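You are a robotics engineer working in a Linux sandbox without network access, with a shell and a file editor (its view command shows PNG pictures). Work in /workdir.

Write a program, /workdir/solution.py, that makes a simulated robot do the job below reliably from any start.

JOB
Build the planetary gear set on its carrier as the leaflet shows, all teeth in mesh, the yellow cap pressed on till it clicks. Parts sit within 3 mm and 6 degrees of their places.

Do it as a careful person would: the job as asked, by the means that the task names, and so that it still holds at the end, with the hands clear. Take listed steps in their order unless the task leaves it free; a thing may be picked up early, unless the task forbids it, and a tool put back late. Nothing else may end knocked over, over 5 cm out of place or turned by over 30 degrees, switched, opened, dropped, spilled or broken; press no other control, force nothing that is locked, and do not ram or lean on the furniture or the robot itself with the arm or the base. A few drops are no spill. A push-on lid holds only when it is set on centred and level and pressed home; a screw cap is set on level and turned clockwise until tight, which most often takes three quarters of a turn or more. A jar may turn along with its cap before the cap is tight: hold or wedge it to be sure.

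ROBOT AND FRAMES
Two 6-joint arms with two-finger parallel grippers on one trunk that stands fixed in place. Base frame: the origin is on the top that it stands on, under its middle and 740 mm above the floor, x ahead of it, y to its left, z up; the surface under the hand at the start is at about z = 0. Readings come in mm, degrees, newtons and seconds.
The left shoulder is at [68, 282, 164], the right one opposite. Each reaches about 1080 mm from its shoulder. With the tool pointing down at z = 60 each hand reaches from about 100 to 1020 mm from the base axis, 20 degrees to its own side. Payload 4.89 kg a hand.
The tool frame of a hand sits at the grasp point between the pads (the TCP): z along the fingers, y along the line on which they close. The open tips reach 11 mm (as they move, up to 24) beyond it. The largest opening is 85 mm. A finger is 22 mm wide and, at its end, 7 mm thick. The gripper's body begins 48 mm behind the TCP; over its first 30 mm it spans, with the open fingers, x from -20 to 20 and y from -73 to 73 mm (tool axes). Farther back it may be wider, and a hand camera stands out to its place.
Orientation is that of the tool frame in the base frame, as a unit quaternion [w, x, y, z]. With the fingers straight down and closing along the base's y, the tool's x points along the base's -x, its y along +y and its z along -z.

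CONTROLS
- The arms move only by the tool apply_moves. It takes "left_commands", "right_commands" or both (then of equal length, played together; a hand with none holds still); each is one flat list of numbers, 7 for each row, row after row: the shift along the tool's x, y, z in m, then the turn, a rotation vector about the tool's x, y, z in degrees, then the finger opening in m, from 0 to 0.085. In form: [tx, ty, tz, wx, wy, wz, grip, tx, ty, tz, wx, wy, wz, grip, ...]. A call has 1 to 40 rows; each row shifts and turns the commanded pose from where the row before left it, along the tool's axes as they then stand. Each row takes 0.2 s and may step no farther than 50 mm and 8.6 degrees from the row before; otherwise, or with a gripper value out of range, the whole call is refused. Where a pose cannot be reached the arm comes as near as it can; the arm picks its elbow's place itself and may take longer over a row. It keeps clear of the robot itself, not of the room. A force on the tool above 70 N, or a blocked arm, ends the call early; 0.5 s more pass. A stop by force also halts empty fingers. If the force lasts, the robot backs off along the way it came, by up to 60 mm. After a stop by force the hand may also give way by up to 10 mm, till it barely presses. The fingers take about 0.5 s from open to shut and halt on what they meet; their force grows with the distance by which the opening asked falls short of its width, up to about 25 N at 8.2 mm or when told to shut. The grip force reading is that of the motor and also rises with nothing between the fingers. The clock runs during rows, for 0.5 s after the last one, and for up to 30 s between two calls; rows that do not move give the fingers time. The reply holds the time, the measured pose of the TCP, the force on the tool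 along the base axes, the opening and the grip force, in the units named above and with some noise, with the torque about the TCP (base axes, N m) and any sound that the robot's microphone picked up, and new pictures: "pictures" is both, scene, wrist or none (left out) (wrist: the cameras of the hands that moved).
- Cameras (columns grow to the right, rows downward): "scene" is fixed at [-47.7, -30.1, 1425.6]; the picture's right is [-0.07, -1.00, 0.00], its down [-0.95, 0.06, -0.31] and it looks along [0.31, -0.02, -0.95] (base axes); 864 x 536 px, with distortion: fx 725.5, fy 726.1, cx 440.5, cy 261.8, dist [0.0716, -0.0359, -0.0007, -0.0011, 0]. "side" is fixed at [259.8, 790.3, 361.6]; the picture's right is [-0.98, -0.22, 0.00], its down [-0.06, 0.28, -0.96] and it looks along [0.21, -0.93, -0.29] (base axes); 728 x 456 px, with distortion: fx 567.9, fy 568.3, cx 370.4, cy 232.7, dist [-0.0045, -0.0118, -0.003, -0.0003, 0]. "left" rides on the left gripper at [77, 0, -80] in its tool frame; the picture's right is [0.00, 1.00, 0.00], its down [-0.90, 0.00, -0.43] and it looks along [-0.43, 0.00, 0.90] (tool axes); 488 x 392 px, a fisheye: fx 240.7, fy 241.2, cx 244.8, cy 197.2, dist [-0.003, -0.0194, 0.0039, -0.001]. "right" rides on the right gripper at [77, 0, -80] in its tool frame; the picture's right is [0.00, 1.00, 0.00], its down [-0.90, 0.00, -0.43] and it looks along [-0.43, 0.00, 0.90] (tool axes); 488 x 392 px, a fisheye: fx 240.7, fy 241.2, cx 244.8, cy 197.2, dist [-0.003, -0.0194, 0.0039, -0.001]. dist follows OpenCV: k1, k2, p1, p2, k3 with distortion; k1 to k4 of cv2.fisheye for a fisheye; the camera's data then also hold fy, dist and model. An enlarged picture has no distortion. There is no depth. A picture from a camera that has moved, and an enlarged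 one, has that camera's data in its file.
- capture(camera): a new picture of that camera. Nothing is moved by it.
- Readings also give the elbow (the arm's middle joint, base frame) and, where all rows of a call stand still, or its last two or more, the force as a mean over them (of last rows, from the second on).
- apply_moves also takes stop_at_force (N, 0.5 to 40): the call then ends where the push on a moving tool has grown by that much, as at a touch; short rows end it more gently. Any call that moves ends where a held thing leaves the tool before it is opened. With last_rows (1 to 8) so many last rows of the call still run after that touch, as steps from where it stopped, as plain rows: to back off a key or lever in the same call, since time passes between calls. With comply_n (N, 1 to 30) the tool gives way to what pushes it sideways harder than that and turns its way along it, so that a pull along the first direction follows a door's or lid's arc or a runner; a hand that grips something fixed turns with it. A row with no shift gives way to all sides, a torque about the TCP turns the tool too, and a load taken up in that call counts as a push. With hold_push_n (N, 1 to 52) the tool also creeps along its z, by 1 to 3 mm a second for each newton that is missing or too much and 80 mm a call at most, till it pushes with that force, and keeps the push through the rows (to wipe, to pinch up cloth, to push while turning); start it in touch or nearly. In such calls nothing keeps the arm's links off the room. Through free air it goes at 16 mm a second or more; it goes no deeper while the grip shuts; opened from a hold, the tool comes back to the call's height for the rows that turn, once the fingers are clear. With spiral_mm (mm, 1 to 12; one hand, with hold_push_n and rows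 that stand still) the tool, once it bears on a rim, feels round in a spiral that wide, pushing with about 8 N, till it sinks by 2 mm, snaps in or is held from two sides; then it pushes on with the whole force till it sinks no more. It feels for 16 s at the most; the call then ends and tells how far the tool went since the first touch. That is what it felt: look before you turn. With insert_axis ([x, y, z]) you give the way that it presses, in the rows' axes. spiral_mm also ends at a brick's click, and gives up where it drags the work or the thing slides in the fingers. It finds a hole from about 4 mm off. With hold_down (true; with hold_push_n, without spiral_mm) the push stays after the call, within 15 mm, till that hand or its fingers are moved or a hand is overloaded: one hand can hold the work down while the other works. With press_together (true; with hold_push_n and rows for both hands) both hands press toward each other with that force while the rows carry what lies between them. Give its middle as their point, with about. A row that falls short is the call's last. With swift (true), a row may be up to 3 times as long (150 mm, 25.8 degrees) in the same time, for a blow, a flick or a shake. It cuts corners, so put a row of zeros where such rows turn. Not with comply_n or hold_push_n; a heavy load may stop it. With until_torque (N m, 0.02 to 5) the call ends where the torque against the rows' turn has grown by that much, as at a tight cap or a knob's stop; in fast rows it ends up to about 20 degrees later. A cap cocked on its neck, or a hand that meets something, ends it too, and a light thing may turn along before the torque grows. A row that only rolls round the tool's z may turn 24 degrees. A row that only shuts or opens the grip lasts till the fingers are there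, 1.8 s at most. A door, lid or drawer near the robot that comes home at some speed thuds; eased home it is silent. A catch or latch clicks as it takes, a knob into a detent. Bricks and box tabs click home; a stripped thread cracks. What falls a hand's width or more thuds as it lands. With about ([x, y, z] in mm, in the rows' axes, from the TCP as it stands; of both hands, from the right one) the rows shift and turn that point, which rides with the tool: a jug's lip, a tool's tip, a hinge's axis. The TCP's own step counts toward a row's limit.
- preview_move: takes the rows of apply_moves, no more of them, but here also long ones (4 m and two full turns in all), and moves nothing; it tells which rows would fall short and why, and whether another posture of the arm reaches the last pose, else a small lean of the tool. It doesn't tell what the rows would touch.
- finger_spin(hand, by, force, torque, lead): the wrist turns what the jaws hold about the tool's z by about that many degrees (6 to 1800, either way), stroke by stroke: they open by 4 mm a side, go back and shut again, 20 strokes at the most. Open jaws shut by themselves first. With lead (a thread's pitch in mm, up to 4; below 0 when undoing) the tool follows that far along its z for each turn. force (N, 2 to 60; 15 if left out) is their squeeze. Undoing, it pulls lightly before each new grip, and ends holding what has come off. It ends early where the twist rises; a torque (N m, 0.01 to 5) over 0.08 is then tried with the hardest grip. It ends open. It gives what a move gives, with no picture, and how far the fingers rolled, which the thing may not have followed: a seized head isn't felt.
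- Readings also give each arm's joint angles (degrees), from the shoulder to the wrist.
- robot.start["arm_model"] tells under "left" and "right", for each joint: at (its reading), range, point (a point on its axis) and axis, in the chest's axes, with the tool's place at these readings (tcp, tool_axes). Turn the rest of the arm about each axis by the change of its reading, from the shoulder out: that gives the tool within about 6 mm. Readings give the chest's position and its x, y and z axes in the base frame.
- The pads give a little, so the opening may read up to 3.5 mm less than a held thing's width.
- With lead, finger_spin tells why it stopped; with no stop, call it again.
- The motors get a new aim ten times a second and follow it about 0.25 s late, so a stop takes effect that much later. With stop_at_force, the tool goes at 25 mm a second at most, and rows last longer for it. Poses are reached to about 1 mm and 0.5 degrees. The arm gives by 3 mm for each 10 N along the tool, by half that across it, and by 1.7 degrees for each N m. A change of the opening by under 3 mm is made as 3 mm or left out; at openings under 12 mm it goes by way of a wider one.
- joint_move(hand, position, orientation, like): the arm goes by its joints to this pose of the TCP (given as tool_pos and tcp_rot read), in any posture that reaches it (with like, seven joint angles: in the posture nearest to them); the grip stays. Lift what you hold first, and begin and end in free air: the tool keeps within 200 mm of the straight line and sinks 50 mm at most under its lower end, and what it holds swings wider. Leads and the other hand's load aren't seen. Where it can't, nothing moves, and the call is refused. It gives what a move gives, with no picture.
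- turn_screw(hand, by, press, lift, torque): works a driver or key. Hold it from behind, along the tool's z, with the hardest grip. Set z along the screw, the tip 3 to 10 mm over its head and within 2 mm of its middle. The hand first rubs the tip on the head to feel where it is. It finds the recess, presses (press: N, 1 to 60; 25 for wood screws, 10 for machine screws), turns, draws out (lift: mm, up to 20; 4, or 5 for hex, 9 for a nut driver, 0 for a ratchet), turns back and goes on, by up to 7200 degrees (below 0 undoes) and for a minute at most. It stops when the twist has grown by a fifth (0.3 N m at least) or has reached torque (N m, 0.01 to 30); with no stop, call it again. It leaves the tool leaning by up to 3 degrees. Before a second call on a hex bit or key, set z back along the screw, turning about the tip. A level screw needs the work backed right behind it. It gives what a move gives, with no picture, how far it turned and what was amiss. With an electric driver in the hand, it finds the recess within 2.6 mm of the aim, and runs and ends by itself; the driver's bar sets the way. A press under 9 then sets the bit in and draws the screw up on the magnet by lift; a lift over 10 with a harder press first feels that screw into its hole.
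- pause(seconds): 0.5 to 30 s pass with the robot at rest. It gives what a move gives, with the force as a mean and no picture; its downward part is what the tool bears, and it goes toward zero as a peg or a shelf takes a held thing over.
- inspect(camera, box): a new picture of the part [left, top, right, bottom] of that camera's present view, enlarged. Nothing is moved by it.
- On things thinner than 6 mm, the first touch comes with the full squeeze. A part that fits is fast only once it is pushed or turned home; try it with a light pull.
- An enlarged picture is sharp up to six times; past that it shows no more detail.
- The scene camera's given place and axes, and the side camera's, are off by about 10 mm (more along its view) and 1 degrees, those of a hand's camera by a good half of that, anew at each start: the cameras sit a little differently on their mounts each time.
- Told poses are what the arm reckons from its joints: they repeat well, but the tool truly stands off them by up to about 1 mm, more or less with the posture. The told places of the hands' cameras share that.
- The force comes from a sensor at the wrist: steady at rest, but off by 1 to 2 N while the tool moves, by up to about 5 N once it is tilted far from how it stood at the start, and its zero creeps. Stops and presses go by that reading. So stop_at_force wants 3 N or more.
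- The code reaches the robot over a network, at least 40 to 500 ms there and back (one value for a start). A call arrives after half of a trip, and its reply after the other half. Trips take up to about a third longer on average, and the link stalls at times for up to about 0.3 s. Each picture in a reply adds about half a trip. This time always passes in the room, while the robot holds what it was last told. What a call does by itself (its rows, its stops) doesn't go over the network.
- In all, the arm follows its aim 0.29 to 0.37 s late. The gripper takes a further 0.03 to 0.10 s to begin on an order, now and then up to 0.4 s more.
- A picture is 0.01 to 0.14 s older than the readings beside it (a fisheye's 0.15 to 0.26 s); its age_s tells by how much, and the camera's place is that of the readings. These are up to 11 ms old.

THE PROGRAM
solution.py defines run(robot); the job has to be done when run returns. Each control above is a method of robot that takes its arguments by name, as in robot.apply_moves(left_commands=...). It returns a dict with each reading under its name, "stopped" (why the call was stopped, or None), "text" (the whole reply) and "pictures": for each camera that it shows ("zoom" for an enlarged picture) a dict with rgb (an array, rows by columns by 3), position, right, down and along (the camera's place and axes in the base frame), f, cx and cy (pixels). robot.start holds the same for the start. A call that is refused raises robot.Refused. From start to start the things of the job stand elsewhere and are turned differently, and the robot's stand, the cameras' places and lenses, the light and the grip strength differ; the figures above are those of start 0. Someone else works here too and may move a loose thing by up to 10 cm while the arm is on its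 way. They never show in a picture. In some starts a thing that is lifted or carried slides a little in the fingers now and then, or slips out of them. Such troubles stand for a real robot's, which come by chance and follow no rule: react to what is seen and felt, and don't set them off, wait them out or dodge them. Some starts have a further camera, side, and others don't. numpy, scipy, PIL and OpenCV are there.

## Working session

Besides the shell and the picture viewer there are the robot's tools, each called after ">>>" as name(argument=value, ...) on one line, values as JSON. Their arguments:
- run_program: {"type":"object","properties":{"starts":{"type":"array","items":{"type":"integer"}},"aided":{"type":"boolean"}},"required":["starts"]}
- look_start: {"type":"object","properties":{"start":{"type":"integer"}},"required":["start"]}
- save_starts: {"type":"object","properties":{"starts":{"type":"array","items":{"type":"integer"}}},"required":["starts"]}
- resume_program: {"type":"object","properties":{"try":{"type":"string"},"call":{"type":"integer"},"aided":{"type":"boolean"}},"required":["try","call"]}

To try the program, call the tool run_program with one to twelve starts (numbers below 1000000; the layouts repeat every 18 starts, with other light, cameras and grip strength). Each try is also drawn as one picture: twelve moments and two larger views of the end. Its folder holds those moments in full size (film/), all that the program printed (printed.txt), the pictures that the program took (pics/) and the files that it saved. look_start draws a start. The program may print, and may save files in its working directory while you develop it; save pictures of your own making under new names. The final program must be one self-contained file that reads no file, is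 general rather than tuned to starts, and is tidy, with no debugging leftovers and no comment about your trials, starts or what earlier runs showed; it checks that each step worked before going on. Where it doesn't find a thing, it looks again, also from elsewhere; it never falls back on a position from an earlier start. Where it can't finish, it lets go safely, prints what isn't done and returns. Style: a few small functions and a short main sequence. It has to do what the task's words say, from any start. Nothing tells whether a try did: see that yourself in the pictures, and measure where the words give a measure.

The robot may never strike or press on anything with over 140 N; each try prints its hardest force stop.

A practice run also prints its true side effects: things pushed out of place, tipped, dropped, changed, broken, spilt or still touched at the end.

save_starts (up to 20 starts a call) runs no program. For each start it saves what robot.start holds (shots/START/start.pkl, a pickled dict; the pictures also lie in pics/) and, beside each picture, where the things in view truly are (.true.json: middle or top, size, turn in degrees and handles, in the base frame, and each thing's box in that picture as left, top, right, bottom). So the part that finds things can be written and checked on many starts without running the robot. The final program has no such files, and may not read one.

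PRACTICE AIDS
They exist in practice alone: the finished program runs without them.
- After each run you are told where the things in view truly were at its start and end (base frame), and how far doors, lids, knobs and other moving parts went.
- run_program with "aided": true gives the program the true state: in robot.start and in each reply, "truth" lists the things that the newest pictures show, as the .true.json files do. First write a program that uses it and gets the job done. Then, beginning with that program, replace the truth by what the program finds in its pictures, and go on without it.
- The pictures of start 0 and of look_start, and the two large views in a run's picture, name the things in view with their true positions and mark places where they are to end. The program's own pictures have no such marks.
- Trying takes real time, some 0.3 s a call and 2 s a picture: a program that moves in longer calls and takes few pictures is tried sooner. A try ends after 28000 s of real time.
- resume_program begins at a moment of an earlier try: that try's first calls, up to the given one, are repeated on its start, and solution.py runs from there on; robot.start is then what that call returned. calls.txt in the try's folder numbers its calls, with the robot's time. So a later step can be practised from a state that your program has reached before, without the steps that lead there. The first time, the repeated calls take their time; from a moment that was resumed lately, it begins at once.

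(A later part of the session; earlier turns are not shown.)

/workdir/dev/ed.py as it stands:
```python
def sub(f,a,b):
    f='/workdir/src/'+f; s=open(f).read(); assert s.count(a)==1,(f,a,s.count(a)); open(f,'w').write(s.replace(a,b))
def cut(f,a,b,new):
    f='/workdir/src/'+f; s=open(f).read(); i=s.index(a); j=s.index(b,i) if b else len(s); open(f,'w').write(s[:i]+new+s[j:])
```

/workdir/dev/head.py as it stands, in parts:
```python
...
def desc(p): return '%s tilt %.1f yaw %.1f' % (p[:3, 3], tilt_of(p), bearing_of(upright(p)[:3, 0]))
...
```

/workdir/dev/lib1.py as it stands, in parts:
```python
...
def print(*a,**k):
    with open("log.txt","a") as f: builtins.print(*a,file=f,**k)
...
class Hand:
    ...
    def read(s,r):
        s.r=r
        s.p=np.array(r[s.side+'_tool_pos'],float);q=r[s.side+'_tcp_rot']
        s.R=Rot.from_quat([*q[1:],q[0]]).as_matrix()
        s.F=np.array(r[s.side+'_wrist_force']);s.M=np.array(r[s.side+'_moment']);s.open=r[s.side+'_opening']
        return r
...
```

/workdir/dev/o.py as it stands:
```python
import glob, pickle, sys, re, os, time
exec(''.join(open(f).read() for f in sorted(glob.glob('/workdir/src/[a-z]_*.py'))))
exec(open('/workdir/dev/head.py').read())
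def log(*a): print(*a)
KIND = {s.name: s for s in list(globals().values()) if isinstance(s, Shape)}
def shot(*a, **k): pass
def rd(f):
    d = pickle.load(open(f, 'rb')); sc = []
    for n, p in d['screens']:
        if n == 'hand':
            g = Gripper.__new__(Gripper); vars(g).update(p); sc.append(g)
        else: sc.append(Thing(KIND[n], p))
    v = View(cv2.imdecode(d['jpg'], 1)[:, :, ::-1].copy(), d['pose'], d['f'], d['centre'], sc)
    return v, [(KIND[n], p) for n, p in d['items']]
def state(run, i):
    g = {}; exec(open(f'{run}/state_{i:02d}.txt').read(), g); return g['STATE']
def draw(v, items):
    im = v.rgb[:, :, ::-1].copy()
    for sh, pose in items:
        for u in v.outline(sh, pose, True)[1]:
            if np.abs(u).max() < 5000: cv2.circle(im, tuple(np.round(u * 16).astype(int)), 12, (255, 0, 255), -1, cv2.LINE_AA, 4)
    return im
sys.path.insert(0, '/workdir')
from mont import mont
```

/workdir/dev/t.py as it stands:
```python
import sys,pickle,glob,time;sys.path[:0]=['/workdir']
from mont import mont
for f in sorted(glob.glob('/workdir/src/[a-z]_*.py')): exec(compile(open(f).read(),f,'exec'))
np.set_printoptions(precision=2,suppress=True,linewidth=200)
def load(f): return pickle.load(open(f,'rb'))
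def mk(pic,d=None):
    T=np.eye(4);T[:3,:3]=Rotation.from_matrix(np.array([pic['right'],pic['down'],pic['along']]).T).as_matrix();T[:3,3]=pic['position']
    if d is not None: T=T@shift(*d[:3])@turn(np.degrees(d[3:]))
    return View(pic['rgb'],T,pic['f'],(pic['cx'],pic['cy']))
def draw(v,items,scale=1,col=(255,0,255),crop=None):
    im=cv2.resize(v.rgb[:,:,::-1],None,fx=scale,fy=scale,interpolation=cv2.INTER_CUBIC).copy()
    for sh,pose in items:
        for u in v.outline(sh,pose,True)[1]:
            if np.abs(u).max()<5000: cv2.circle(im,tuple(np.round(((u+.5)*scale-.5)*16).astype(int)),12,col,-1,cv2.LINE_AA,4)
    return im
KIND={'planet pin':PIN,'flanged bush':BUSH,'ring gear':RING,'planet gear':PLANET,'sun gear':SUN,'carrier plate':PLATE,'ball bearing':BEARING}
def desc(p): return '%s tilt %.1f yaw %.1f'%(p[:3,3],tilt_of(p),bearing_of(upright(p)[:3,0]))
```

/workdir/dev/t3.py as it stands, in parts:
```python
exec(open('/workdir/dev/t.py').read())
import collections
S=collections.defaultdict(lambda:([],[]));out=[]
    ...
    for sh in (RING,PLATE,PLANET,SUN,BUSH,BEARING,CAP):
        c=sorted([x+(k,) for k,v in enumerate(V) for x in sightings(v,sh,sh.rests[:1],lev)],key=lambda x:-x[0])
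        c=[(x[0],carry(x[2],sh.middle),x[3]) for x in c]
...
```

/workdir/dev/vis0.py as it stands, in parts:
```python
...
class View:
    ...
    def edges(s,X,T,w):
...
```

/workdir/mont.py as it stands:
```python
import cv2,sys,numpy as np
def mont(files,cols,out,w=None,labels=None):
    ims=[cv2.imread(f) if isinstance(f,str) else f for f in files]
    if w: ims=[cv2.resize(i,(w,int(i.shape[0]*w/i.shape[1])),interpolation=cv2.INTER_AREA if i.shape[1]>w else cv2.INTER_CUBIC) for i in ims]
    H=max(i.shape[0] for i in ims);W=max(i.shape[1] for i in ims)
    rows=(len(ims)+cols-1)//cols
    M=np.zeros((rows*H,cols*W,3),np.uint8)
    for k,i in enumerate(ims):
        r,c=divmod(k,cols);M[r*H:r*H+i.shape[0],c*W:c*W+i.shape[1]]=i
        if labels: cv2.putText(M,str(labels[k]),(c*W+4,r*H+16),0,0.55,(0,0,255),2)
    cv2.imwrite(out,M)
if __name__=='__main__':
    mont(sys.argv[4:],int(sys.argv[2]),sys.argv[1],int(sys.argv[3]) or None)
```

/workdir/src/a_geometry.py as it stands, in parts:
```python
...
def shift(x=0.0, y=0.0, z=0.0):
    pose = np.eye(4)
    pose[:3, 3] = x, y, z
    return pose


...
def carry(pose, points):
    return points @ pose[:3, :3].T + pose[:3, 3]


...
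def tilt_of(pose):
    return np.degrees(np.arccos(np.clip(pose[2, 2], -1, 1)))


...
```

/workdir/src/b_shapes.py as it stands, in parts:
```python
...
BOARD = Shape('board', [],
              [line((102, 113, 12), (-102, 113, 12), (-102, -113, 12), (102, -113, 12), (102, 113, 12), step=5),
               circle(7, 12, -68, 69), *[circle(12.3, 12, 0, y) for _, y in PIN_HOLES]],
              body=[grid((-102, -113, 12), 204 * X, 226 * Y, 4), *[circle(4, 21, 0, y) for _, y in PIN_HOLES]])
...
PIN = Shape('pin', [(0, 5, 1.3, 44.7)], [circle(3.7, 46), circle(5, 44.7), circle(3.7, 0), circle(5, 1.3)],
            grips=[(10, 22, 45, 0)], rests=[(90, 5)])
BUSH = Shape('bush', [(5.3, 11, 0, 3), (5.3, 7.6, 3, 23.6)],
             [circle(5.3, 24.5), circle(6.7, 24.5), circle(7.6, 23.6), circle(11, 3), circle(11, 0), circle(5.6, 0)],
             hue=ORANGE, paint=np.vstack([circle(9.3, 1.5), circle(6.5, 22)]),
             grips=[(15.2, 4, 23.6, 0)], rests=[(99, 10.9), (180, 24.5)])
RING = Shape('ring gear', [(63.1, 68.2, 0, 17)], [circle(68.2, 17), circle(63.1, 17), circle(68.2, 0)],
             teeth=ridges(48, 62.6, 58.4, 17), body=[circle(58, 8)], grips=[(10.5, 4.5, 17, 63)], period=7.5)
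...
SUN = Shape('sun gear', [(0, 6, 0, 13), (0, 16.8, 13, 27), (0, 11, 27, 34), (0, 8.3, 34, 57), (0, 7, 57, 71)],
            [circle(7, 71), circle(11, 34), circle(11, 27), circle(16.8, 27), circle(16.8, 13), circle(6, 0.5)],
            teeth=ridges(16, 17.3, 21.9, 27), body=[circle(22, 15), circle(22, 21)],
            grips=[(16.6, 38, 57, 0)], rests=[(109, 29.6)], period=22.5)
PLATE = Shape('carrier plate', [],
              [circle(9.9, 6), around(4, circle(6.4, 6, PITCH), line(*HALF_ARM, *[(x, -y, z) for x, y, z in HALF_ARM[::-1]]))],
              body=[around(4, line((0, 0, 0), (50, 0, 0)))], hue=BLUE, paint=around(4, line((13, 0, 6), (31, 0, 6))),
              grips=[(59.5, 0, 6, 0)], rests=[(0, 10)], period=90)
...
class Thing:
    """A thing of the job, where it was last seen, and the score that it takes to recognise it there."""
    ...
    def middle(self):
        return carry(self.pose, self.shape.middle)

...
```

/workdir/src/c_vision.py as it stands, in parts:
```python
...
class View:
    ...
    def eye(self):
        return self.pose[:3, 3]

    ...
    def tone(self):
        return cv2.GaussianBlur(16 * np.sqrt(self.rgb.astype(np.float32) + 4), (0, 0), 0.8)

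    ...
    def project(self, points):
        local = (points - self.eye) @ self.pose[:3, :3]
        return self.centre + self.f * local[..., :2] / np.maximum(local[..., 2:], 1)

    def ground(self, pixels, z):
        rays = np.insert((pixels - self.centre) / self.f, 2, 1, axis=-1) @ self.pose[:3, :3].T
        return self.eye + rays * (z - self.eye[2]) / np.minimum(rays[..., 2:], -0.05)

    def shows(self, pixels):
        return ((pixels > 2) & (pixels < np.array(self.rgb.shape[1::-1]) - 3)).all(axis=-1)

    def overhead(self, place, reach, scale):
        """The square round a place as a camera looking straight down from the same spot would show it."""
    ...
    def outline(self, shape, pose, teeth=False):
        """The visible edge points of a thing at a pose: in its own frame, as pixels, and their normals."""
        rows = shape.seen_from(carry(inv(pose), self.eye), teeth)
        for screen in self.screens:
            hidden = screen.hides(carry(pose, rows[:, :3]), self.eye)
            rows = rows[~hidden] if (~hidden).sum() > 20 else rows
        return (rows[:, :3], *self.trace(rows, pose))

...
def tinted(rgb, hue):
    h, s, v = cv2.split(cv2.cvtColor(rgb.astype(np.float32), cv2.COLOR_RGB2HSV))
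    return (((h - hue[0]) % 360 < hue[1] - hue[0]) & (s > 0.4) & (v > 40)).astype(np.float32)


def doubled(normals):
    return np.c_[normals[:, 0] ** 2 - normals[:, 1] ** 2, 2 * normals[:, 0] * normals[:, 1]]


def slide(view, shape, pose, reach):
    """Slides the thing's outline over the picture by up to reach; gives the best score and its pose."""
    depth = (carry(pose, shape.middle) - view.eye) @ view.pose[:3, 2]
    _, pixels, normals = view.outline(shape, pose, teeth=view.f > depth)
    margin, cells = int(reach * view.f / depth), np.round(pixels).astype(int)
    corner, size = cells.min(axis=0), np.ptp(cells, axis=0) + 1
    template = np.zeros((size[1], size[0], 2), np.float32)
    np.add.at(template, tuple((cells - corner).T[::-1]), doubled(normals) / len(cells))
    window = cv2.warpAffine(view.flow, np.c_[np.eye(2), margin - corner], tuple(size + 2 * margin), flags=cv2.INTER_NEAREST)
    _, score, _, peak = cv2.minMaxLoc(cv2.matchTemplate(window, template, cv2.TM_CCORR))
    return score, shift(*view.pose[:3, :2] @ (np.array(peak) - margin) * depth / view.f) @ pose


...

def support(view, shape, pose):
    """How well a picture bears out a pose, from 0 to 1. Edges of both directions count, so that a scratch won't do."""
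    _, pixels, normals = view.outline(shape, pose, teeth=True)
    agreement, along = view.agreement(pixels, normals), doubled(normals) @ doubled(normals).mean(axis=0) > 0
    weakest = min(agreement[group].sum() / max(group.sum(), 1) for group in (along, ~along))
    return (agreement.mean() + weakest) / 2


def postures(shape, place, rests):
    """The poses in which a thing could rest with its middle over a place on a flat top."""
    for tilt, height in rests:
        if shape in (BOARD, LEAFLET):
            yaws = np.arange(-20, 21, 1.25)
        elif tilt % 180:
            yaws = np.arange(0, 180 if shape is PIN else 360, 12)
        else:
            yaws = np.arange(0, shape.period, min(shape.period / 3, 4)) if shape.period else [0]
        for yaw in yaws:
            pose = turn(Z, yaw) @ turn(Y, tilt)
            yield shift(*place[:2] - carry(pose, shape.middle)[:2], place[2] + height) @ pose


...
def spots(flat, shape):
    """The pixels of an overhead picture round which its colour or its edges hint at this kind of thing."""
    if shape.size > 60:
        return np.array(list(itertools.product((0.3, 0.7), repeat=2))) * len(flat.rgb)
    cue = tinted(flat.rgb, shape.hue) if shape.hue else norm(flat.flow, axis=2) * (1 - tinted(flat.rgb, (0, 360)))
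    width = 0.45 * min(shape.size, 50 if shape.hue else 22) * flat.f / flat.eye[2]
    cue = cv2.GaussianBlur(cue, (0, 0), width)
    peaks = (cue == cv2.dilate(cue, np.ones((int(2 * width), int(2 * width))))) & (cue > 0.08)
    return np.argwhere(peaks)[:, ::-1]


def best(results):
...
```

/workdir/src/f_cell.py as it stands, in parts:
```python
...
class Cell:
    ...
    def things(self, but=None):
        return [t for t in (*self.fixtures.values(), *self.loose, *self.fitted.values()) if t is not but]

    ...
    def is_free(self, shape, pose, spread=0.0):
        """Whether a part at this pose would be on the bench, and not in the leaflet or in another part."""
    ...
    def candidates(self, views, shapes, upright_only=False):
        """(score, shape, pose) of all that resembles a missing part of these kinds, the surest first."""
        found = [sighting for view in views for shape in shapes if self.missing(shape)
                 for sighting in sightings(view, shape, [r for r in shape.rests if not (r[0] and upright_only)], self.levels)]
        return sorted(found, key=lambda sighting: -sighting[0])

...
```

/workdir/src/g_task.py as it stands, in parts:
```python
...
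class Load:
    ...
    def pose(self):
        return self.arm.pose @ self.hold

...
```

View /workdir/v/a.png

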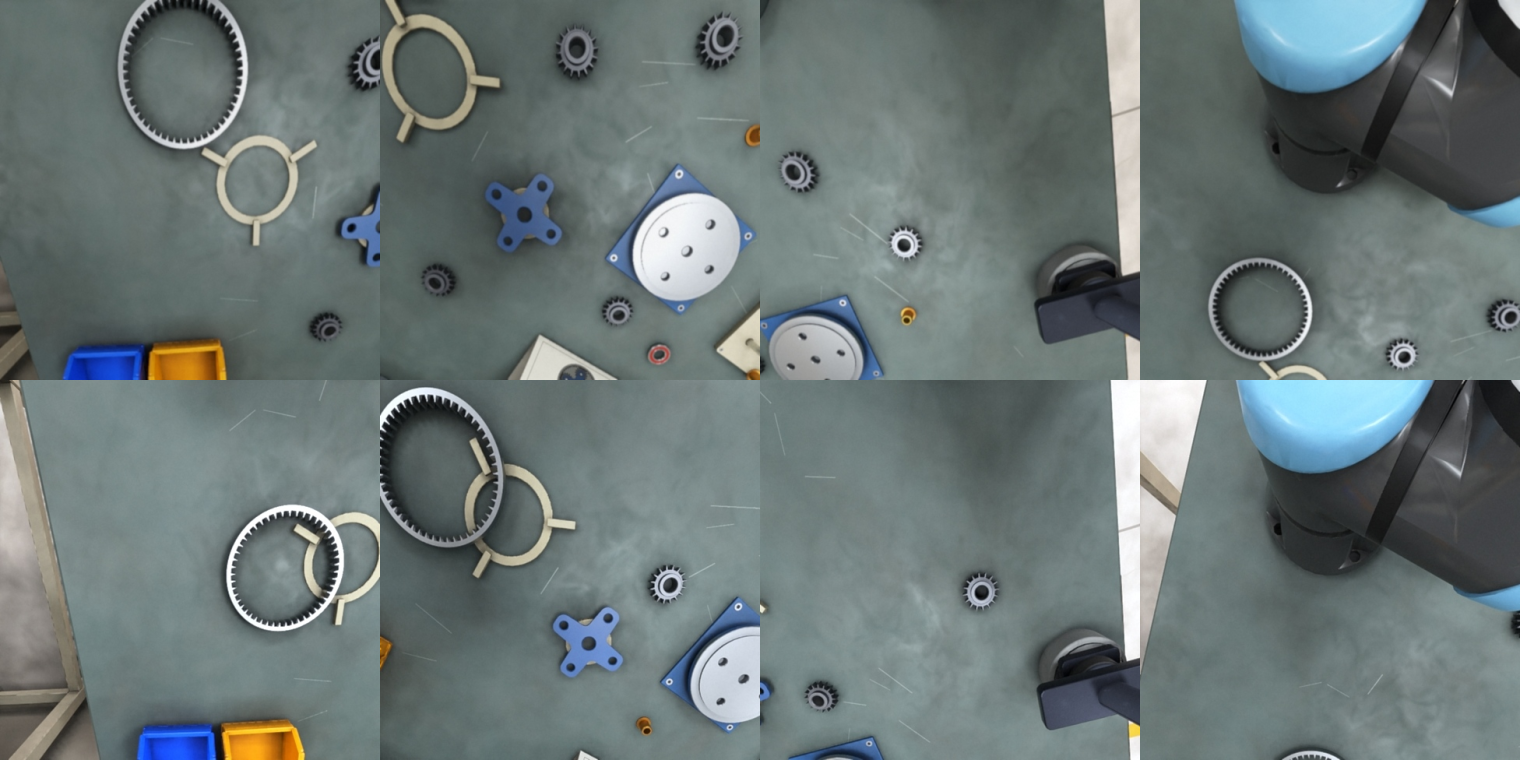

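```bash
cd /workdir; python3 - <<'E'
exec(open('/workdir/dev/ed.py').read())
sub('c_vision.py','''    def ground(self, pixels, z):''','''    def scale(self, point):
        """Pixels per mm at a point."""
        return self.f / ((point - self.eye) @ self.pose[:3, 2])

    def ground(self, pixels, z):''')
sub('c_vision.py','''    depth = (carry(pose, shape.middle) - view.eye) @ view.pose[:3, 2]
    _, pixels, normals = view.outline(shape, pose, teeth=view.f > depth)
    margin, cells = int(reach * view.f / depth), np.round(pixels).astype(int)
''','''    scale = view.scale(carry(pose, shape.middle))
    _, pixels, normals = view.outline(shape, pose, teeth=scale > 1)
    margin, cells = int(reach * scale), np.round(pixels).astype(int)
''')
sub('c_vision.py','''    _, score, _, peak = cv2.minMaxLoc(cv2.matchTemplate(window, template, cv2.TM_CCORR))
    return score, shift(*view.pose[:3, :2] @ (np.array(peak) - margin) * depth / view.f) @ pose
''','''    peak = cv2.minMaxLoc(balanced(*[cv2.matchTemplate(window, t, cv2.TM_CCORR) for t in templates], along.mean()))
    return peak[1], shift(*view.pose[:3, :2] @ (np.array(peak[3]) - margin) / scale) @ pose
''')
sub('c_vision.py','''    template = np.zeros((size[1], size[0], 2), np.float32)
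    np.add.at(template, tuple((cells - corner).T[::-1]), doubled(normals) / len(cells))
''','''    templates, along = np.zeros((2, size[1], size[0], 2), np.float32), prevailing(normals)
    np.add.at(templates, (1 - along, *(cells - corner).T[::-1]), doubled(normals) / len(cells))
''')
sub('c_vision.py','''def slide(view''','''def prevailing(normals):
    """Which edge points run in the prevailing direction rather than across it."""
    return doubled(normals) @ doubled(normals).mean(axis=0) > 0


def balanced(along, across, share):
    """A score from what the edges of both directions add to it; both have to be there, so that a scratch won't do."""
    return (along + across + np.minimum(along / (share + 1e-3), across / (1 - share + 1e-3))).astype(np.float32) / 2


def slide(view''')
cut('c_vision.py','def support(view','def postures','''def support(view, shape, pose):
    """How well a picture bears out a pose, from 0 to 1."""
    _, pixels, normals = view.outline(shape, pose, teeth=True)
    agreement, along = view.agreement(pixels, normals) / len(pixels), prevailing(normals)
    return balanced(agreement[along].sum(), agreement[~along].sum(), along.mean())


''')
sub('c_vision.py',"""    cue = tinted(flat.rgb, shape.hue) if shape.hue else norm(flat.flow, axis=2) * (1 - tinted(flat.rgb, (0, 360)))
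    width = 0.45 * min(shape.size, 50 if shape.hue else 22) * flat.f / flat.eye[2]
    cue = cv2.GaussianBlur(cue, (0, 0), width)
    peaks = (cue == cv2.dilate(cue, np.ones((int(2 * width), int(2 * width))))) & (cue > 0.08)
""","""    width = 0.45 * min(shape.size, 50 if shape.hue else 22) * flat.f / flat.eye[2]
    cue = cv2.GaussianBlur(tinted(flat.rgb, shape.hue) if shape.hue else norm(flat.flow, axis=2), (0, 0), width)
    if not shape.hue:
        cue -= 0.8 * norm(cv2.GaussianBlur(flat.flow, (0, 0), width), axis=2)
    peaks = (cue == cv2.dilate(cue, np.ones((int(2 * width), int(2 * width))))) & (cue > 0.04)
""")
E
sed -i 's/sh.rests\[:1\],lev/[r for r in sh.rests if ALL or r[0]==0],lev/; s/^import collections/import collections;ALL=len(sys.argv)>3/' dev/t3.py; ls -d runs/00[89]_start*/survey.pkl | wc -l; (timeout 560 python3 dev/t3.py 0 7 > /tmp/a.txt &  timeout 560 python3 dev/t3.py 7 14 > /tmp/b.txt; wait); cat /tmp/a.txt /tmp/b.txt | sed 's/np.float[36][24]//g' | cut -c1-250
```

```text
13
108 20.2 23.0  | carrier 0.17/0.01 [6. 1.] 4 | board 0.80/0.29 [-14. 268.] 0 | leaflet 0.70/0.66 [221.  34.] -4
109 16.8 22.2  | carrier 0.45/0.07 [ 1. -1.] 0 | board 0.70/0.31 [-20. 263.] 0 | leaflet 0.71/0.66 [210.  16.] -1
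110 16.6 21.1  | carrier 0.49/0.08 [-2. -1.] 0 | board 0.61/0.27 [-13. 273.] 0 | leaflet 0.65/0.64 [-459. -243.] -1
111 15.8 21.7  | carrier 0.53/0.00 [-3. -4.] 0 | board 0.78/0.30 [-23. 261.] 0 | leaflet 0.67/0.56 [-449. -334.] 0
112 17.5 19.3  | carrier 0.33/0.09 [ 6. -9.] 0 | board 0.54/0.25 [-19. 261.] 0 | leaflet 0.49/0.45 [230.  29.] -1
113 16.5 23.5  | carrier 0.47/0.12 [-7. -8.] 0 | board 0.51/0.22 [-28. 259.] 0 | leaflet 0.64/0.63 [209. -14.] -6
114 17.4 21.2  | carrier 0.43/0.06 [-1. -0.] 0 | board 0.58/0.28 [ -8. 263.] 0 | leaflet 0.65/0.53 [-454. -243.] -1
bearing median 0.9 
   worst true [(0.8, '114', [583.0, 285.0], 0), (0.89, '112', [549.0, -14.0], 0), (0.89, '113', [329.0, 278.0], 0), (0.9, '108', [503.0, -40.0], 0), (0.9, '111', [333.0, 316.0], 0)] 
   best false [((0.02), '113', 5, [610.0, -161.0]), ((0.02), '108', 5, [624.0, -206.0]), ((0.0), '113', 1, [595.0, -150.0]), ((0.0), '111', 1, [628.0, 75.0]), ((0.0), '110', 5, [626.0, -5.0])]
bush median 0.805 
   worst true [(0.24, '110', [333.0, 408.0], 99), (0.55, '109', [362.0, 363.0], 0), (0.73, '114', [500.0, 386.0], 0), (0.75, '111', [205.0, 392.0], 0), (0.78, '108', [514.0, 27.0], 0)] 
   best false [(0.63, '110', 0, [300.0, 433.0]), (0.6, '110', 3, [301.0, 434.0]), (0.59, '114', 2, [237.0, 75.0]), (0.58, '109', 5, [428.0, -60.0]), (0.54, '114', 1, [243.0, 76.0])]
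cap median 0.87 
   worst true [(0.8, '113', [371.0, 335.0], 0), (0.85, '108', [173.0, -115.0], 0), (0.87, '111', [262.0, -15.0], 0), (0.87, '112', [209.0, 175.0], 0), (0.89, '114', [239.0, 76.0], 0)] 
   best false [(0.45, '113', 5, [617.0, -142.0]), (0.32, '109', 5, [638.0, -62.0]), (0.24, '114', 2, [-57.0, 268.0]), (0.24, '109', 2, [-84.0, 289.0]), (0.19, '113', 2, [-86.0, 265.0])]
carrier plate median 0.83 
   worst true [(0.81, '111', [472.0, -92.0], 0), (0.82, '110', [470.0, -190.0], 0), (0.83, '113', [470.0, -190.0], 0), (0.83, '114', [476.0, -190.0], 0), (0.84, '109', [470.0, -140.0], 0)] 
   best false [(0.17, '111', 4, [627.0, -466.0]), (0.13, '111', 3, [322.0, 152.0]), (0.12, '113', 4, [623.0, -582.0]), (0.11, '110', 4, [625.0, -570.0]), (0.08, '114', 4, [633.0, -569.0])]
planet gear median 0.625 
   worst true [(0.45, '108', [501.0, -105.0], 0), (0.49, '110', [614.0, -241.0], 0), (0.5, '112', [140.0, -216.0], 0), (0.5, '114', [554.0, -27.0], 0), (0.52, '111', [127.0, -60.0], 0)] 
   best false [(0.25, '108', 4, [458.0, -323.0]), (0.24, '113', 5, [612.0, -144.0]), (0.23, '110', 0, [302.0, 432.0]), (0.23, '109', 1, [423.0, -57.0]), (0.22, '114', 2, [240.0, 76.0])]
ring gear median 0.81 
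   worst true [(0.77, '110', [301.0, -434.0], 0), (0.8, '108', [366.0, -514.0], 2), (0.81, '109', [382.0, -374.0], 2), (0.81, '111', [199.0, -257.0], 0), (0.81, '114', [387.0, -385.0], 2)] 
   best false [(0.7, '108', 5, [390.0, -92.0]), (0.7, '108', 5, [388.0, -92.0]), (0.66, '114', 1, [399.0, -4.0]), (0.66, '112', 5, [394.0, -8.0]), (0.65, '114', 1, [399.0, -4.0])]
sun gear median 0.44 
   worst true [(0, '112', [552.0, 296.0], 109), (0.42, '114', [209.0, 308.0], 0), (0.44, '108', [193.0, 148.0], 0), (0.44, '111', [521.0, 507.0], 0), (0.55, '110', [449.0, 402.0], 0)] 
   best false [(0.18, '108', 4, [456.0, -323.0]), (0.17, '114', 4, [463.0, -241.0]), (0.17, '111', 5, [271.0, -2.0]), (0.16, '113', 5, [615.0, -120.0]), (0.16, '111', 1, [265.0, -10.0])]
115 19.6 40.0  | carrier 0.60/0.03 [5. 2.] 0 | board 0.56/0.19 [-25. 257.] -1 | leaflet 0.65/0.46 [193. -17.] 2
117 17.0 21.2  | carrier 0.54/0.04 [-14.   4.] 0 | board 0.77/0.21 [-38. 270.] 0 | leaflet 0.62/0.56 [-482.  146.] 0
119 15.9 36.4  | carrier 0.57/0.10 [-4.  1.] 0 | board 0.59/0.29 [-23. 267.] 0 | leaflet 0.65/0.48 [235.  28.] 0
121 17.7 20.2  | carrier 0.47/0.09 [-2. -4.] 0 | board 0.56/0.24 [-26. 265.] 1 | leaflet 0.78/0.49 [214.  57.] 0
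123 15.9 21.8  | carrier 0.43/0.05 [-6.  3.] 0 | board 0.54/0.28 [-16. 265.] 0 | leaflet 0.64/0.56 [-466. -243.] -1
124 16.9 20.7  | carrier 0.49/0.04 [ -0. -10.] 0 | board 0.54/0.25 [-20. 254.] 0 | leaflet 0.75/0.64 [216. 129.] 4
bearing median 0.875 
   worst true [(0.78, '124', [250.0, 264.0], 25), (0.83, '123', [533.0, 70.0], 0), (0.84, '117', [348.0, 245.0], 31), (0.91, '115', [279.0, 313.0], 0), (0.94, '119', [390.0, 485.0], 0)] 
   best false [((0.03), '115', 5, [592.0, -21.0]), ((0.03), '115', 5, [592.0, -21.0]), ((0.02), '115', 1, [637.0, 94.0]), ((0.02), '115', 1, [580.0, -80.0]), ((0.0), '123', 4, [643.0, -154.0])]
bush median 0.8 
   worst true [(0.3, '123', [489.0, 371.0], 99), ((0.57), '119', [343.0, 100.0], 0), (0.65, '115', [162.0, 312.0], 0), (0.73, '115', [181.0, 267.0], 0), (0.73, '119', [508.0, 157.0], 0)] 
   best false [(0.61, '123', 0, [369.0, 395.0]), (0.61, '115', 0, [395.0, 343.0]), (0.53, '117', 0, [519.0, 412.0]), (0.51, '124', 2, [218.0, 179.0]), (0.51, '119', 6, [190.0, -132.0])]
cap median 0.865 
   worst true [(0.83, '121', [327.0, 231.0], 0), (0.84, '119', [191.0, -133.0], 0), (0.86, '117', [517.0, 412.0], 0), (0.87, '124', [219.0, 178.0], 0), (0.9, '115', [394.0, 344.0], 0)] 
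   best false [((0.3), '115', 4, [562.0, -171.0]), (0.13, '119', 6, [-113.0, 112.0]), ((0.11), '124', 0, [641.0, 268.0]), ((0.11), '119', 2, [-118.0, 270.0]), ((0.0), '124', 6, [-68.0, 98.0])]
carrier plate median 0.83 
   worst true [(0.71, '124', [470.0, -190.0], 0), (0.79, '119', [421.0, -190.0], 0), (0.83, '121', [470.0, -190.0], 0), (0.83, '123', [470.0, -190.0], 0), (0.84, '117', [470.0, -90.0], 0)] 
   best false [(0.15, '117', 4, [634.0, -469.0]), ((0.1), '115', 4, [549.0, -154.0]), ((0.09), '117', 5, [443.0, 35.0]), (0.09, '115', 4, [636.0, -626.0]), (0.09, '115', 3, [-47.0, 146.0])]
planet gear median 0.585 
   worst true [(0.51, '119', [9.0, -221.0], 0), (0.51, '124', [528.0, -51.0], 0), (0.52, '123', [195.0, 77.0], 0), (0.53, '119', [270.0, -232.0], 0), (0.53, '121', [517.0, -93.0], 0)] 
   best false [(0.25, '117', 0, [515.0, 413.0]), (0.22, '124', 2, [221.0, 177.0]), (0.22, '121', 1, [328.0, 229.0]), (0.21, '121', 3, [328.0, 235.0]), (0.21, '121', 2, [326.0, 229.0])]
ring gear median 0.78 
   worst true [(0.63, '124', [210.0, -307.0], 0), (0.73, '117', [420.0, -327.0], 2), (0.78, '115', [341.0, -455.0], 2), (0.78, '123', [259.0, -413.0], 0), (0.8, '119', [290.0, -404.0], 2)] 
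   best false [(0.64, '123', 1, [387.0, -8.0]), (0.64, '123', 1, [386.0, -7.0]), (0.61, '121', 5, [381.0, -1.0]), (0.55, '123', 5, [377.0, 5.0]), (0.54, '124', 1, [385.0, -14.0])]
sun gear median 0.565 
   worst true [(0.5, '117', [326.0, 493.0], 0), (0.54, '121', [262.0, 439.0], 0), (0.56, '119', [471.0, 211.0], 0), (0.57, '123', [269.0, 94.0], 0), (0.58, '124', [218.0, 41.0], 0)] 
   best false [(0.19, '119', 4, [418.0, -240.0]), (0.18, '115', 4, [422.0, -286.0]), (0.17, '121', 3, [328.0, 241.0]), (0.17, '121', 1, [329.0, 223.0]), (0.17, '117', 5, [433.0, -95.0])]
```

```bash
cd /workdir; cat > dev/o3.py <<'E'
exec(open('/workdir/dev/o.py').read())
class FakeCell(Cell):
    def __init__(s): s.arms=[]; s.fixtures={}; s.loose=[]; s.fitted={}; s.bumps=[np.zeros((1,3))]
def cell_of(run,i):
    c=FakeCell(); st=state(run,i); T=lambda n,p: Thing(KIND[n],np.array(p))
    c.fixtures={KIND[n]:T(n,p) for n,p in st['fixtures']}; c.loose=[T(*t) for t in st['loose']]; c.fitted={k:T(*t) for k,t in st['fitted'].items()}
    return c
if __name__=='__main__':
  for run,sh,true,pat,i in [('runs/015_start4',SUN,(552,296),'sweep',0),('runs/015_start4',SUN,(552,296),'search',13),('runs/015_start13',SUN,(262,439),'search',13),('runs/015_start2',BUSH,(333,408),'sweep',0)]:
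    c=cell_of(run,i); c.loose=[t for t in c.loose if not (t.shape is sh and tilt_of(t.pose)>50)]
    fs=sorted(glob.glob(f'{run}/p*_{pat}.pkl')); fs=fs[1:9] if pat=='search' else fs
    t=time.time(); H=[(s,p) for s,_,p in c.candidates([rd(f)[0] for f in fs],[sh]) if c.is_free(sh,p)]
    print(run,sh.name,len(H),'%.1fs'%(time.time()-t))
    for k,(s,p) in enumerate(H):
        ok=norm(carry(p,sh.middle)[:2]-true)<25
        if k<6 or ok: print('  ',k,'%.2f'%s,carry(p,sh.middle).round(),'%.0f'%tilt_of(p),'TRUE'*ok.item())
E
python3 dev/o3.py
```

```text
runs/015_start4 sun gear 227 44.5s
   0 0.26 [280. 162.  30.] 109 
   1 0.24 [-47. -87.  18.] 109 
   2 0.24 [-50.  23.  18.] 109 
   3 0.23 [  85. -372.   18.] 109 
   4 0.22 [-49.  88.  18.] 109 
   5 0.21 [431. -35.  24.] 109 
   56 0.15 [541. 283.  18.] 109 TRUE
   123 0.12 [531. 287.  18.] 109 TRUE
runs/015_start4 sun gear 222 43.2s
   0 0.53 [424.  11.  35.] 0 
   1 0.49 [357.  11.  35.] 0 
   2 0.48 [339.   9.  35.] 0 
   3 0.45 [381.  52.  35.] 0 
   4 0.43 [357.  11.  35.] 0 
   5 0.43 [424.  -8.  35.] 0 
   100 0.15 [541. 282.  18.] 109 TRUE
runs/015_start13 sun gear 219 43.9s
   0 0.49 [428.   8.  35.] 0 
   1 0.46 [341.   8.  35.] 0 
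   2 0.45 [359.   9.  35.] 0 
   3 0.44 [359.   9.  35.] 0 
   4 0.41 [341. -10.  35.] 0 
   5 0.41 [385.  52.  35.] 0 
   8 0.35 [261. 438.  36.] 0 TRUE
   22 0.27 [262. 438.  35.] 0 TRUE
runs/015_start2 bush 796 68.2s
   0 0.43 [249. -25.  12.] 180 
   1 0.39 [334. 408.   9.] 99 TRUE
   2 0.39 [333. 408.   9.] 99 TRUE
   3 0.27 [ 654. -417.    9.] 99 
   4 0.27 [ 654. -417.    9.] 99 
   5 0.27 [ 654. -417.    9.] 99 
```

```bash
cd /workdir; cat > dev/o4.py <<'E'
exec(open('/workdir/dev/o3.py').read().split("if __name__")[0])
def covered(flat, things):
    mask = np.zeros(flat.rgb.shape[:2], np.uint8)
    for thing in things:
        pixels = flat.project(carry(thing.pose, thing.shape.edges[:, :3]) if thing.shape is BOARD else thing.skin)
        mask[tuple(pixels[flat.shows(pixels)].astype(int).T[::-1])] = 1
    return cv2.dilate(mask, cv2.getStructuringElement(cv2.MORPH_ELLIPSE, (15, 15))) > 0
ims=[]
for run,i,pat,ks in [('runs/015_start4',13,'search',(1,2,3,4,6)),('runs/015_start13',13,'search',(4,))]:
    c=cell_of(run,i); c.loose=[t for t in c.loose if t.shape is not SUN]
    fs=sorted(glob.glob(f'{run}/p*_{pat}.pkl'))
    for k in ks:
        view=rd(fs[k])[0]
        corners = view.ground(np.array([(0, 0), (0, 1), (1, 0), (1, 1)]) * view.rgb.shape[1::-1], 0)
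        flat = view.overhead((corners.min(axis=0) + corners.max(axis=0)) / 2, min(np.ptp(corners, axis=0).max() / 2, 330), 1)
        dev=norm(flat.tone - cv2.medianBlur(flat.tone.clip(0,255).astype(np.uint8), 81),axis=2)
        cov=covered(flat,c.things())|(flat.rgb.max(2)==0)
        odd=cv2.GaussianBlur(np.minimum(dev,60).astype(np.float32),(0,0),3)
        im=(flat.rgb[:,:,::-1]*np.where(cov,0.4,1)[...,None]).astype(np.uint8)
        for th,col in((18,(255,255,0)),(28,(0,0,255))):
            cs,_=cv2.findContours(((odd>th)&~cov).astype(np.uint8),cv2.RETR_LIST,cv2.CHAIN_APPROX_NONE); cv2.drawContours(im,cs,-1,col,1)
        ims.append(im)
mont(ims,3,'v/a.png',560)
E
python3 dev/o4.py
```

```text
(no output)
```

View /workdir/v/a.png

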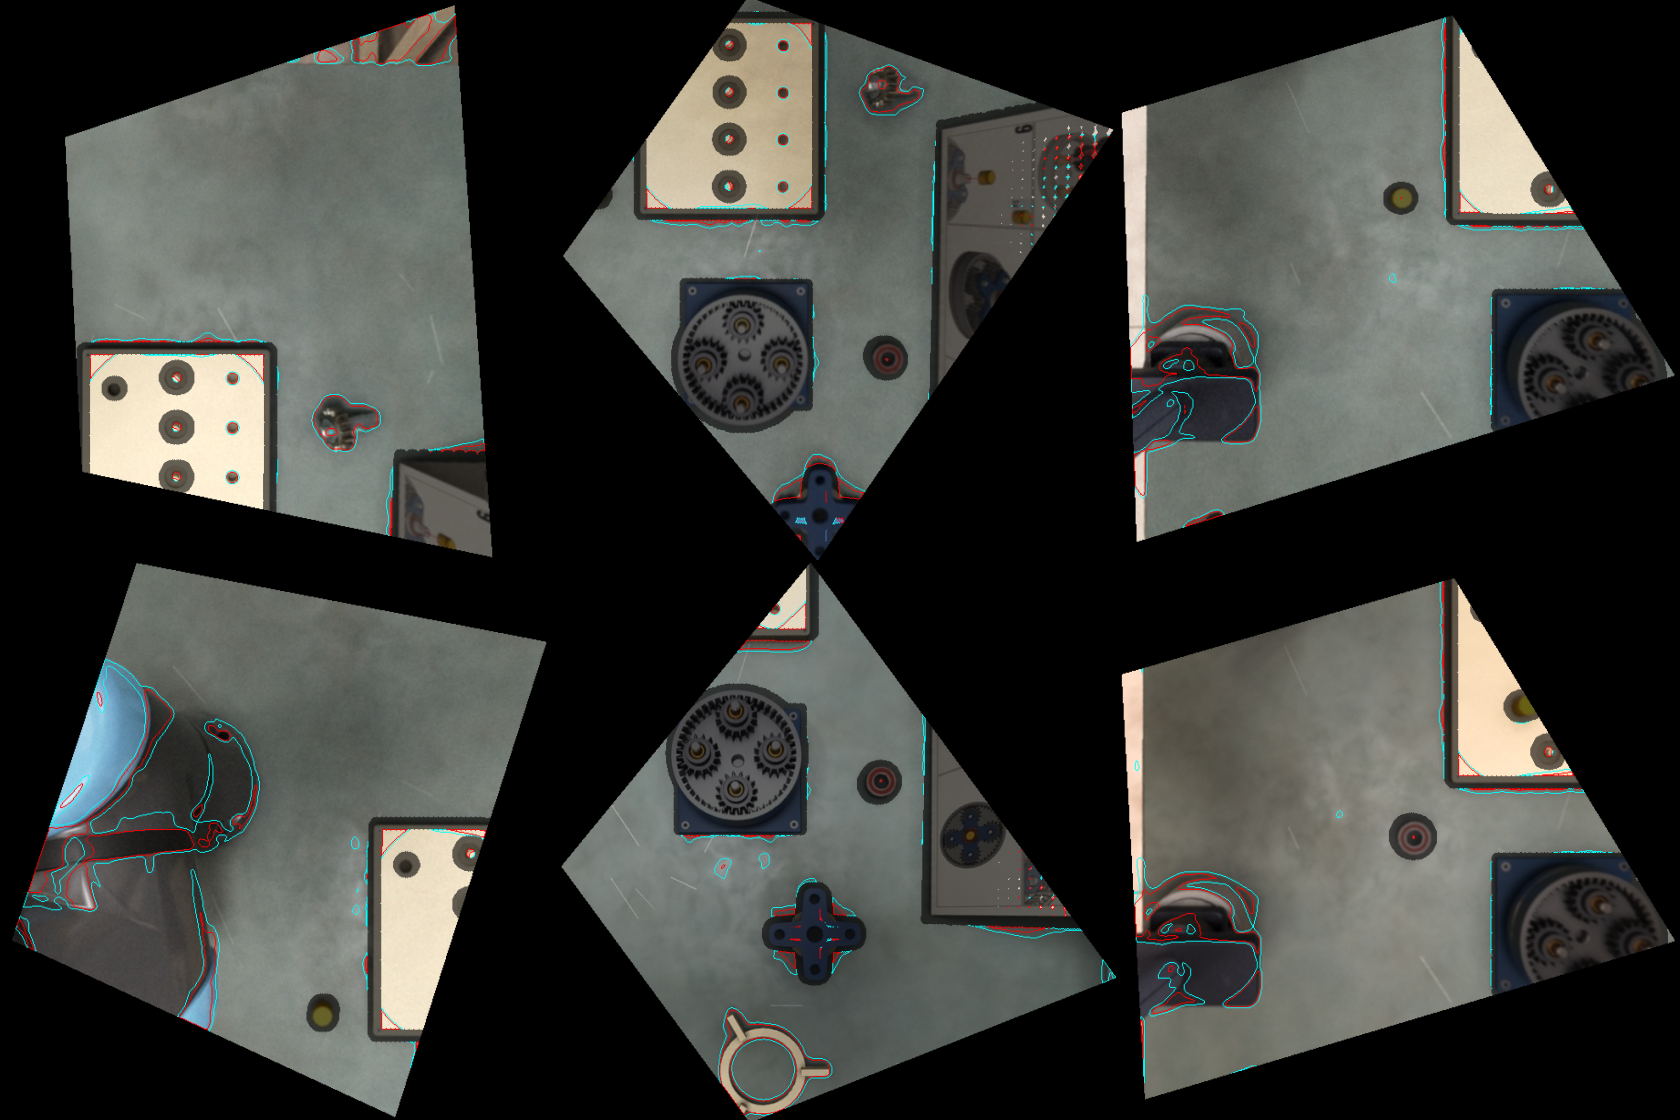

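```bash
cd /workdir; cat > dev/o4.py <<'E'
exec(open('/workdir/dev/o3.py').read().split("if __name__")[0])
def covered(flat, things):
    mask = np.zeros(flat.rgb.shape[:2], np.uint8)
    for thing in things:
        pixels = flat.project(carry(thing.pose, thing.shape.edges[:, :3]) if thing.shape is BOARD else thing.skin)
        mask[tuple(pixels[flat.shows(pixels)].astype(int).T[::-1])] = 1
    return cv2.dilate(mask, cv2.getStructuringElement(cv2.MORPH_ELLIPSE, (15, 15))) > 0
def prep(view):
    corners = view.ground(np.array([(0, 0), (0, 1), (1, 0), (1, 1)]) * view.rgb.shape[1::-1], 0)
    flat = view.overhead((corners.min(axis=0) + corners.max(axis=0)) / 2, min(np.ptp(corners, axis=0).max() / 2, 330), 1)
    flat.dev=norm(flat.tone - cv2.medianBlur(flat.tone.clip(0,255).astype(np.uint8), 81),axis=2)
    return flat
G=lambda a,s: cv2.GaussianBlur(a.astype(np.float32),(0,0),s)
def patches(flat,known):
    free=~covered(flat,known)&(flat.rgb.max(2)>0)
    odd=np.clip(flat.dev/20-0.4,0,1)*free
    flow=flat.flow*free[...,None]
    cue=np.sqrt(G(odd,8)*np.maximum(G(norm(flow,axis=2),8)-0.6*norm(G(flow,8),axis=2),0))*(1-2.5*G(odd,60))
    pk=(cue==cv2.dilate(cue,np.ones((35,35))))&(cue>0.06)
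    return [(cue[y,x],flat.ground(np.array([x,y]),12)) for y,x in np.argwhere(pk)]
for run,i,pat,extra in [('runs/015_start4',13,'search',(552,296)),('runs/015_start13',13,'search',(262,439)),('runs/015_start2',0,'sweep',(333,408)),('runs/015_start9',0,'sweep',None)]:
    c=cell_of(run,i); c.loose=[t for t in c.loose if tilt_of(t.pose)<50]
    fs=sorted(glob.glob(f'{run}/p*_{pat}.pkl')); fs=fs[1:9] if pat=='search' else fs
    F=[prep(rd(f)[0]) for f in fs]
    cases=[(None,extra)]*(extra is not None)+[(t,t.middle[:2]) for t in c.loose if t.shape not in (PIN,RING,PLATE)][:5]
    for t,true in cases:
        H=sorted([h for f in F for h in patches(f,c.things(t))],key=lambda h:-h[0])
        H=[h for h in H if c.is_free(BUSH,shift(*h[1][:2])) or norm(h[1][:2]-true)<25]
        H=[h for h in H if min(norm(h[1][:2]-b) for b in ((60,420),(60,-420)))>130 and norm(h[1][:2])>90]
        U=[]
        for h in H:
            if all(norm(h[1]-u[1])>25 for u in U): U.append(h)
        r=[k for k,h in enumerate(U) if norm(h[1][:2]-true)<25]
        print(run[-7:],t and t.shape.name,'rank',r[:1],'%.2f'%U[r[0]][0] if r else '', U[r[0]][1][:2]-true if r else '', ' '.join('%.2f(%d,%d)'%(s,*p[:2]) for s,p in U[:9]) if t is None else '')
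E
python3 dev/o4.py
```

```text
_start4 None rank []   0.52(377,-387) 0.47(525,304) 0.40(388,-305) 0.39(456,-355) 0.34(433,-164) 0.32(82,199) 0.32(425,238) 0.31(636,-403) 0.30(427,346)
_start4 bearing rank [0] 0.67 [-3.61  1.66] 
_start4 cap rank [0] 0.56 [-1.3  4. ] 
start13 None rank [0] 0.53 [9.88 1.53] 0.53(271,440) 0.42(388,-394) 0.41(457,-355) 0.40(389,-306) 0.33(427,237) 0.33(437,-165) 0.32(298,-16) 0.32(426,291) 0.32(87,205)
start13 bearing rank [0] 0.67 [ 1.04 -6.35] 
start13 cap rank [1] 0.53 [-1.07 -1.31] 
_start2 None rank [0] 0.56 [-0.4 -9.1] 0.56(332,398) 0.46(377,-388) 0.39(457,-353) 0.38(389,-302) 0.33(85,195) 0.30(437,-163) 0.30(639,-404) 0.27(93,-196) 0.26(438,-213)
_start2 bearing rank [0] 0.63 [-1.41  2.19] 
_start2 cap rank [1] 0.51 [-1.09 -0.98] 
_start2 bush rank [0] 0.63 [-0.63  0.94] 
_start2 bush rank [0] 0.64 [-2.57  3.35] 
_start2 bush rank [14] 0.24 [-7.61  0.41] 
_start9 bush rank [0] 0.66 [6.34 1.98] 
_start9 cap rank [0] 0.55 [-2.39  0.32] 
_start9 bearing rank [0] 0.50 [ 5.22 -8.64] 
_start9 bush rank [0] 0.63 [-2.09 -2.9 ] 
_start9 bush rank [0] 0.63 [-1.46  2.29] 
```

```bash
cd /workdir; cat > dev/o5.py <<'E'
exec(open('/workdir/dev/o3.py').read().split("if __name__")[0])
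run='runs/015_start4'; c=cell_of(run,13); B=c.fixtures[BOARD]
fs=sorted(glob.glob(f'{run}/p*_search.pkl')); ims=[]
for k in (1,2):
    v=rd(fs[k])[0]; flat=v.overhead(carry(B.pose,12*Z),130,3); ims.append(draw(flat,[(BOARD,B.pose)]))
mont(ims,2,'v/a.png')
print(desc(B.pose), flat.project(carry(B.pose,np.array([[0,0,12.],[100,0,12],[0,100,12]]))))
E
python3 dev/o5.py
```

```text
[365.62 265.56  -0.1 ] tilt 0.1 yaw -0.2 [[390.   390.  ]
 [690.02 390.86]
 [390.94  90.19]]
```

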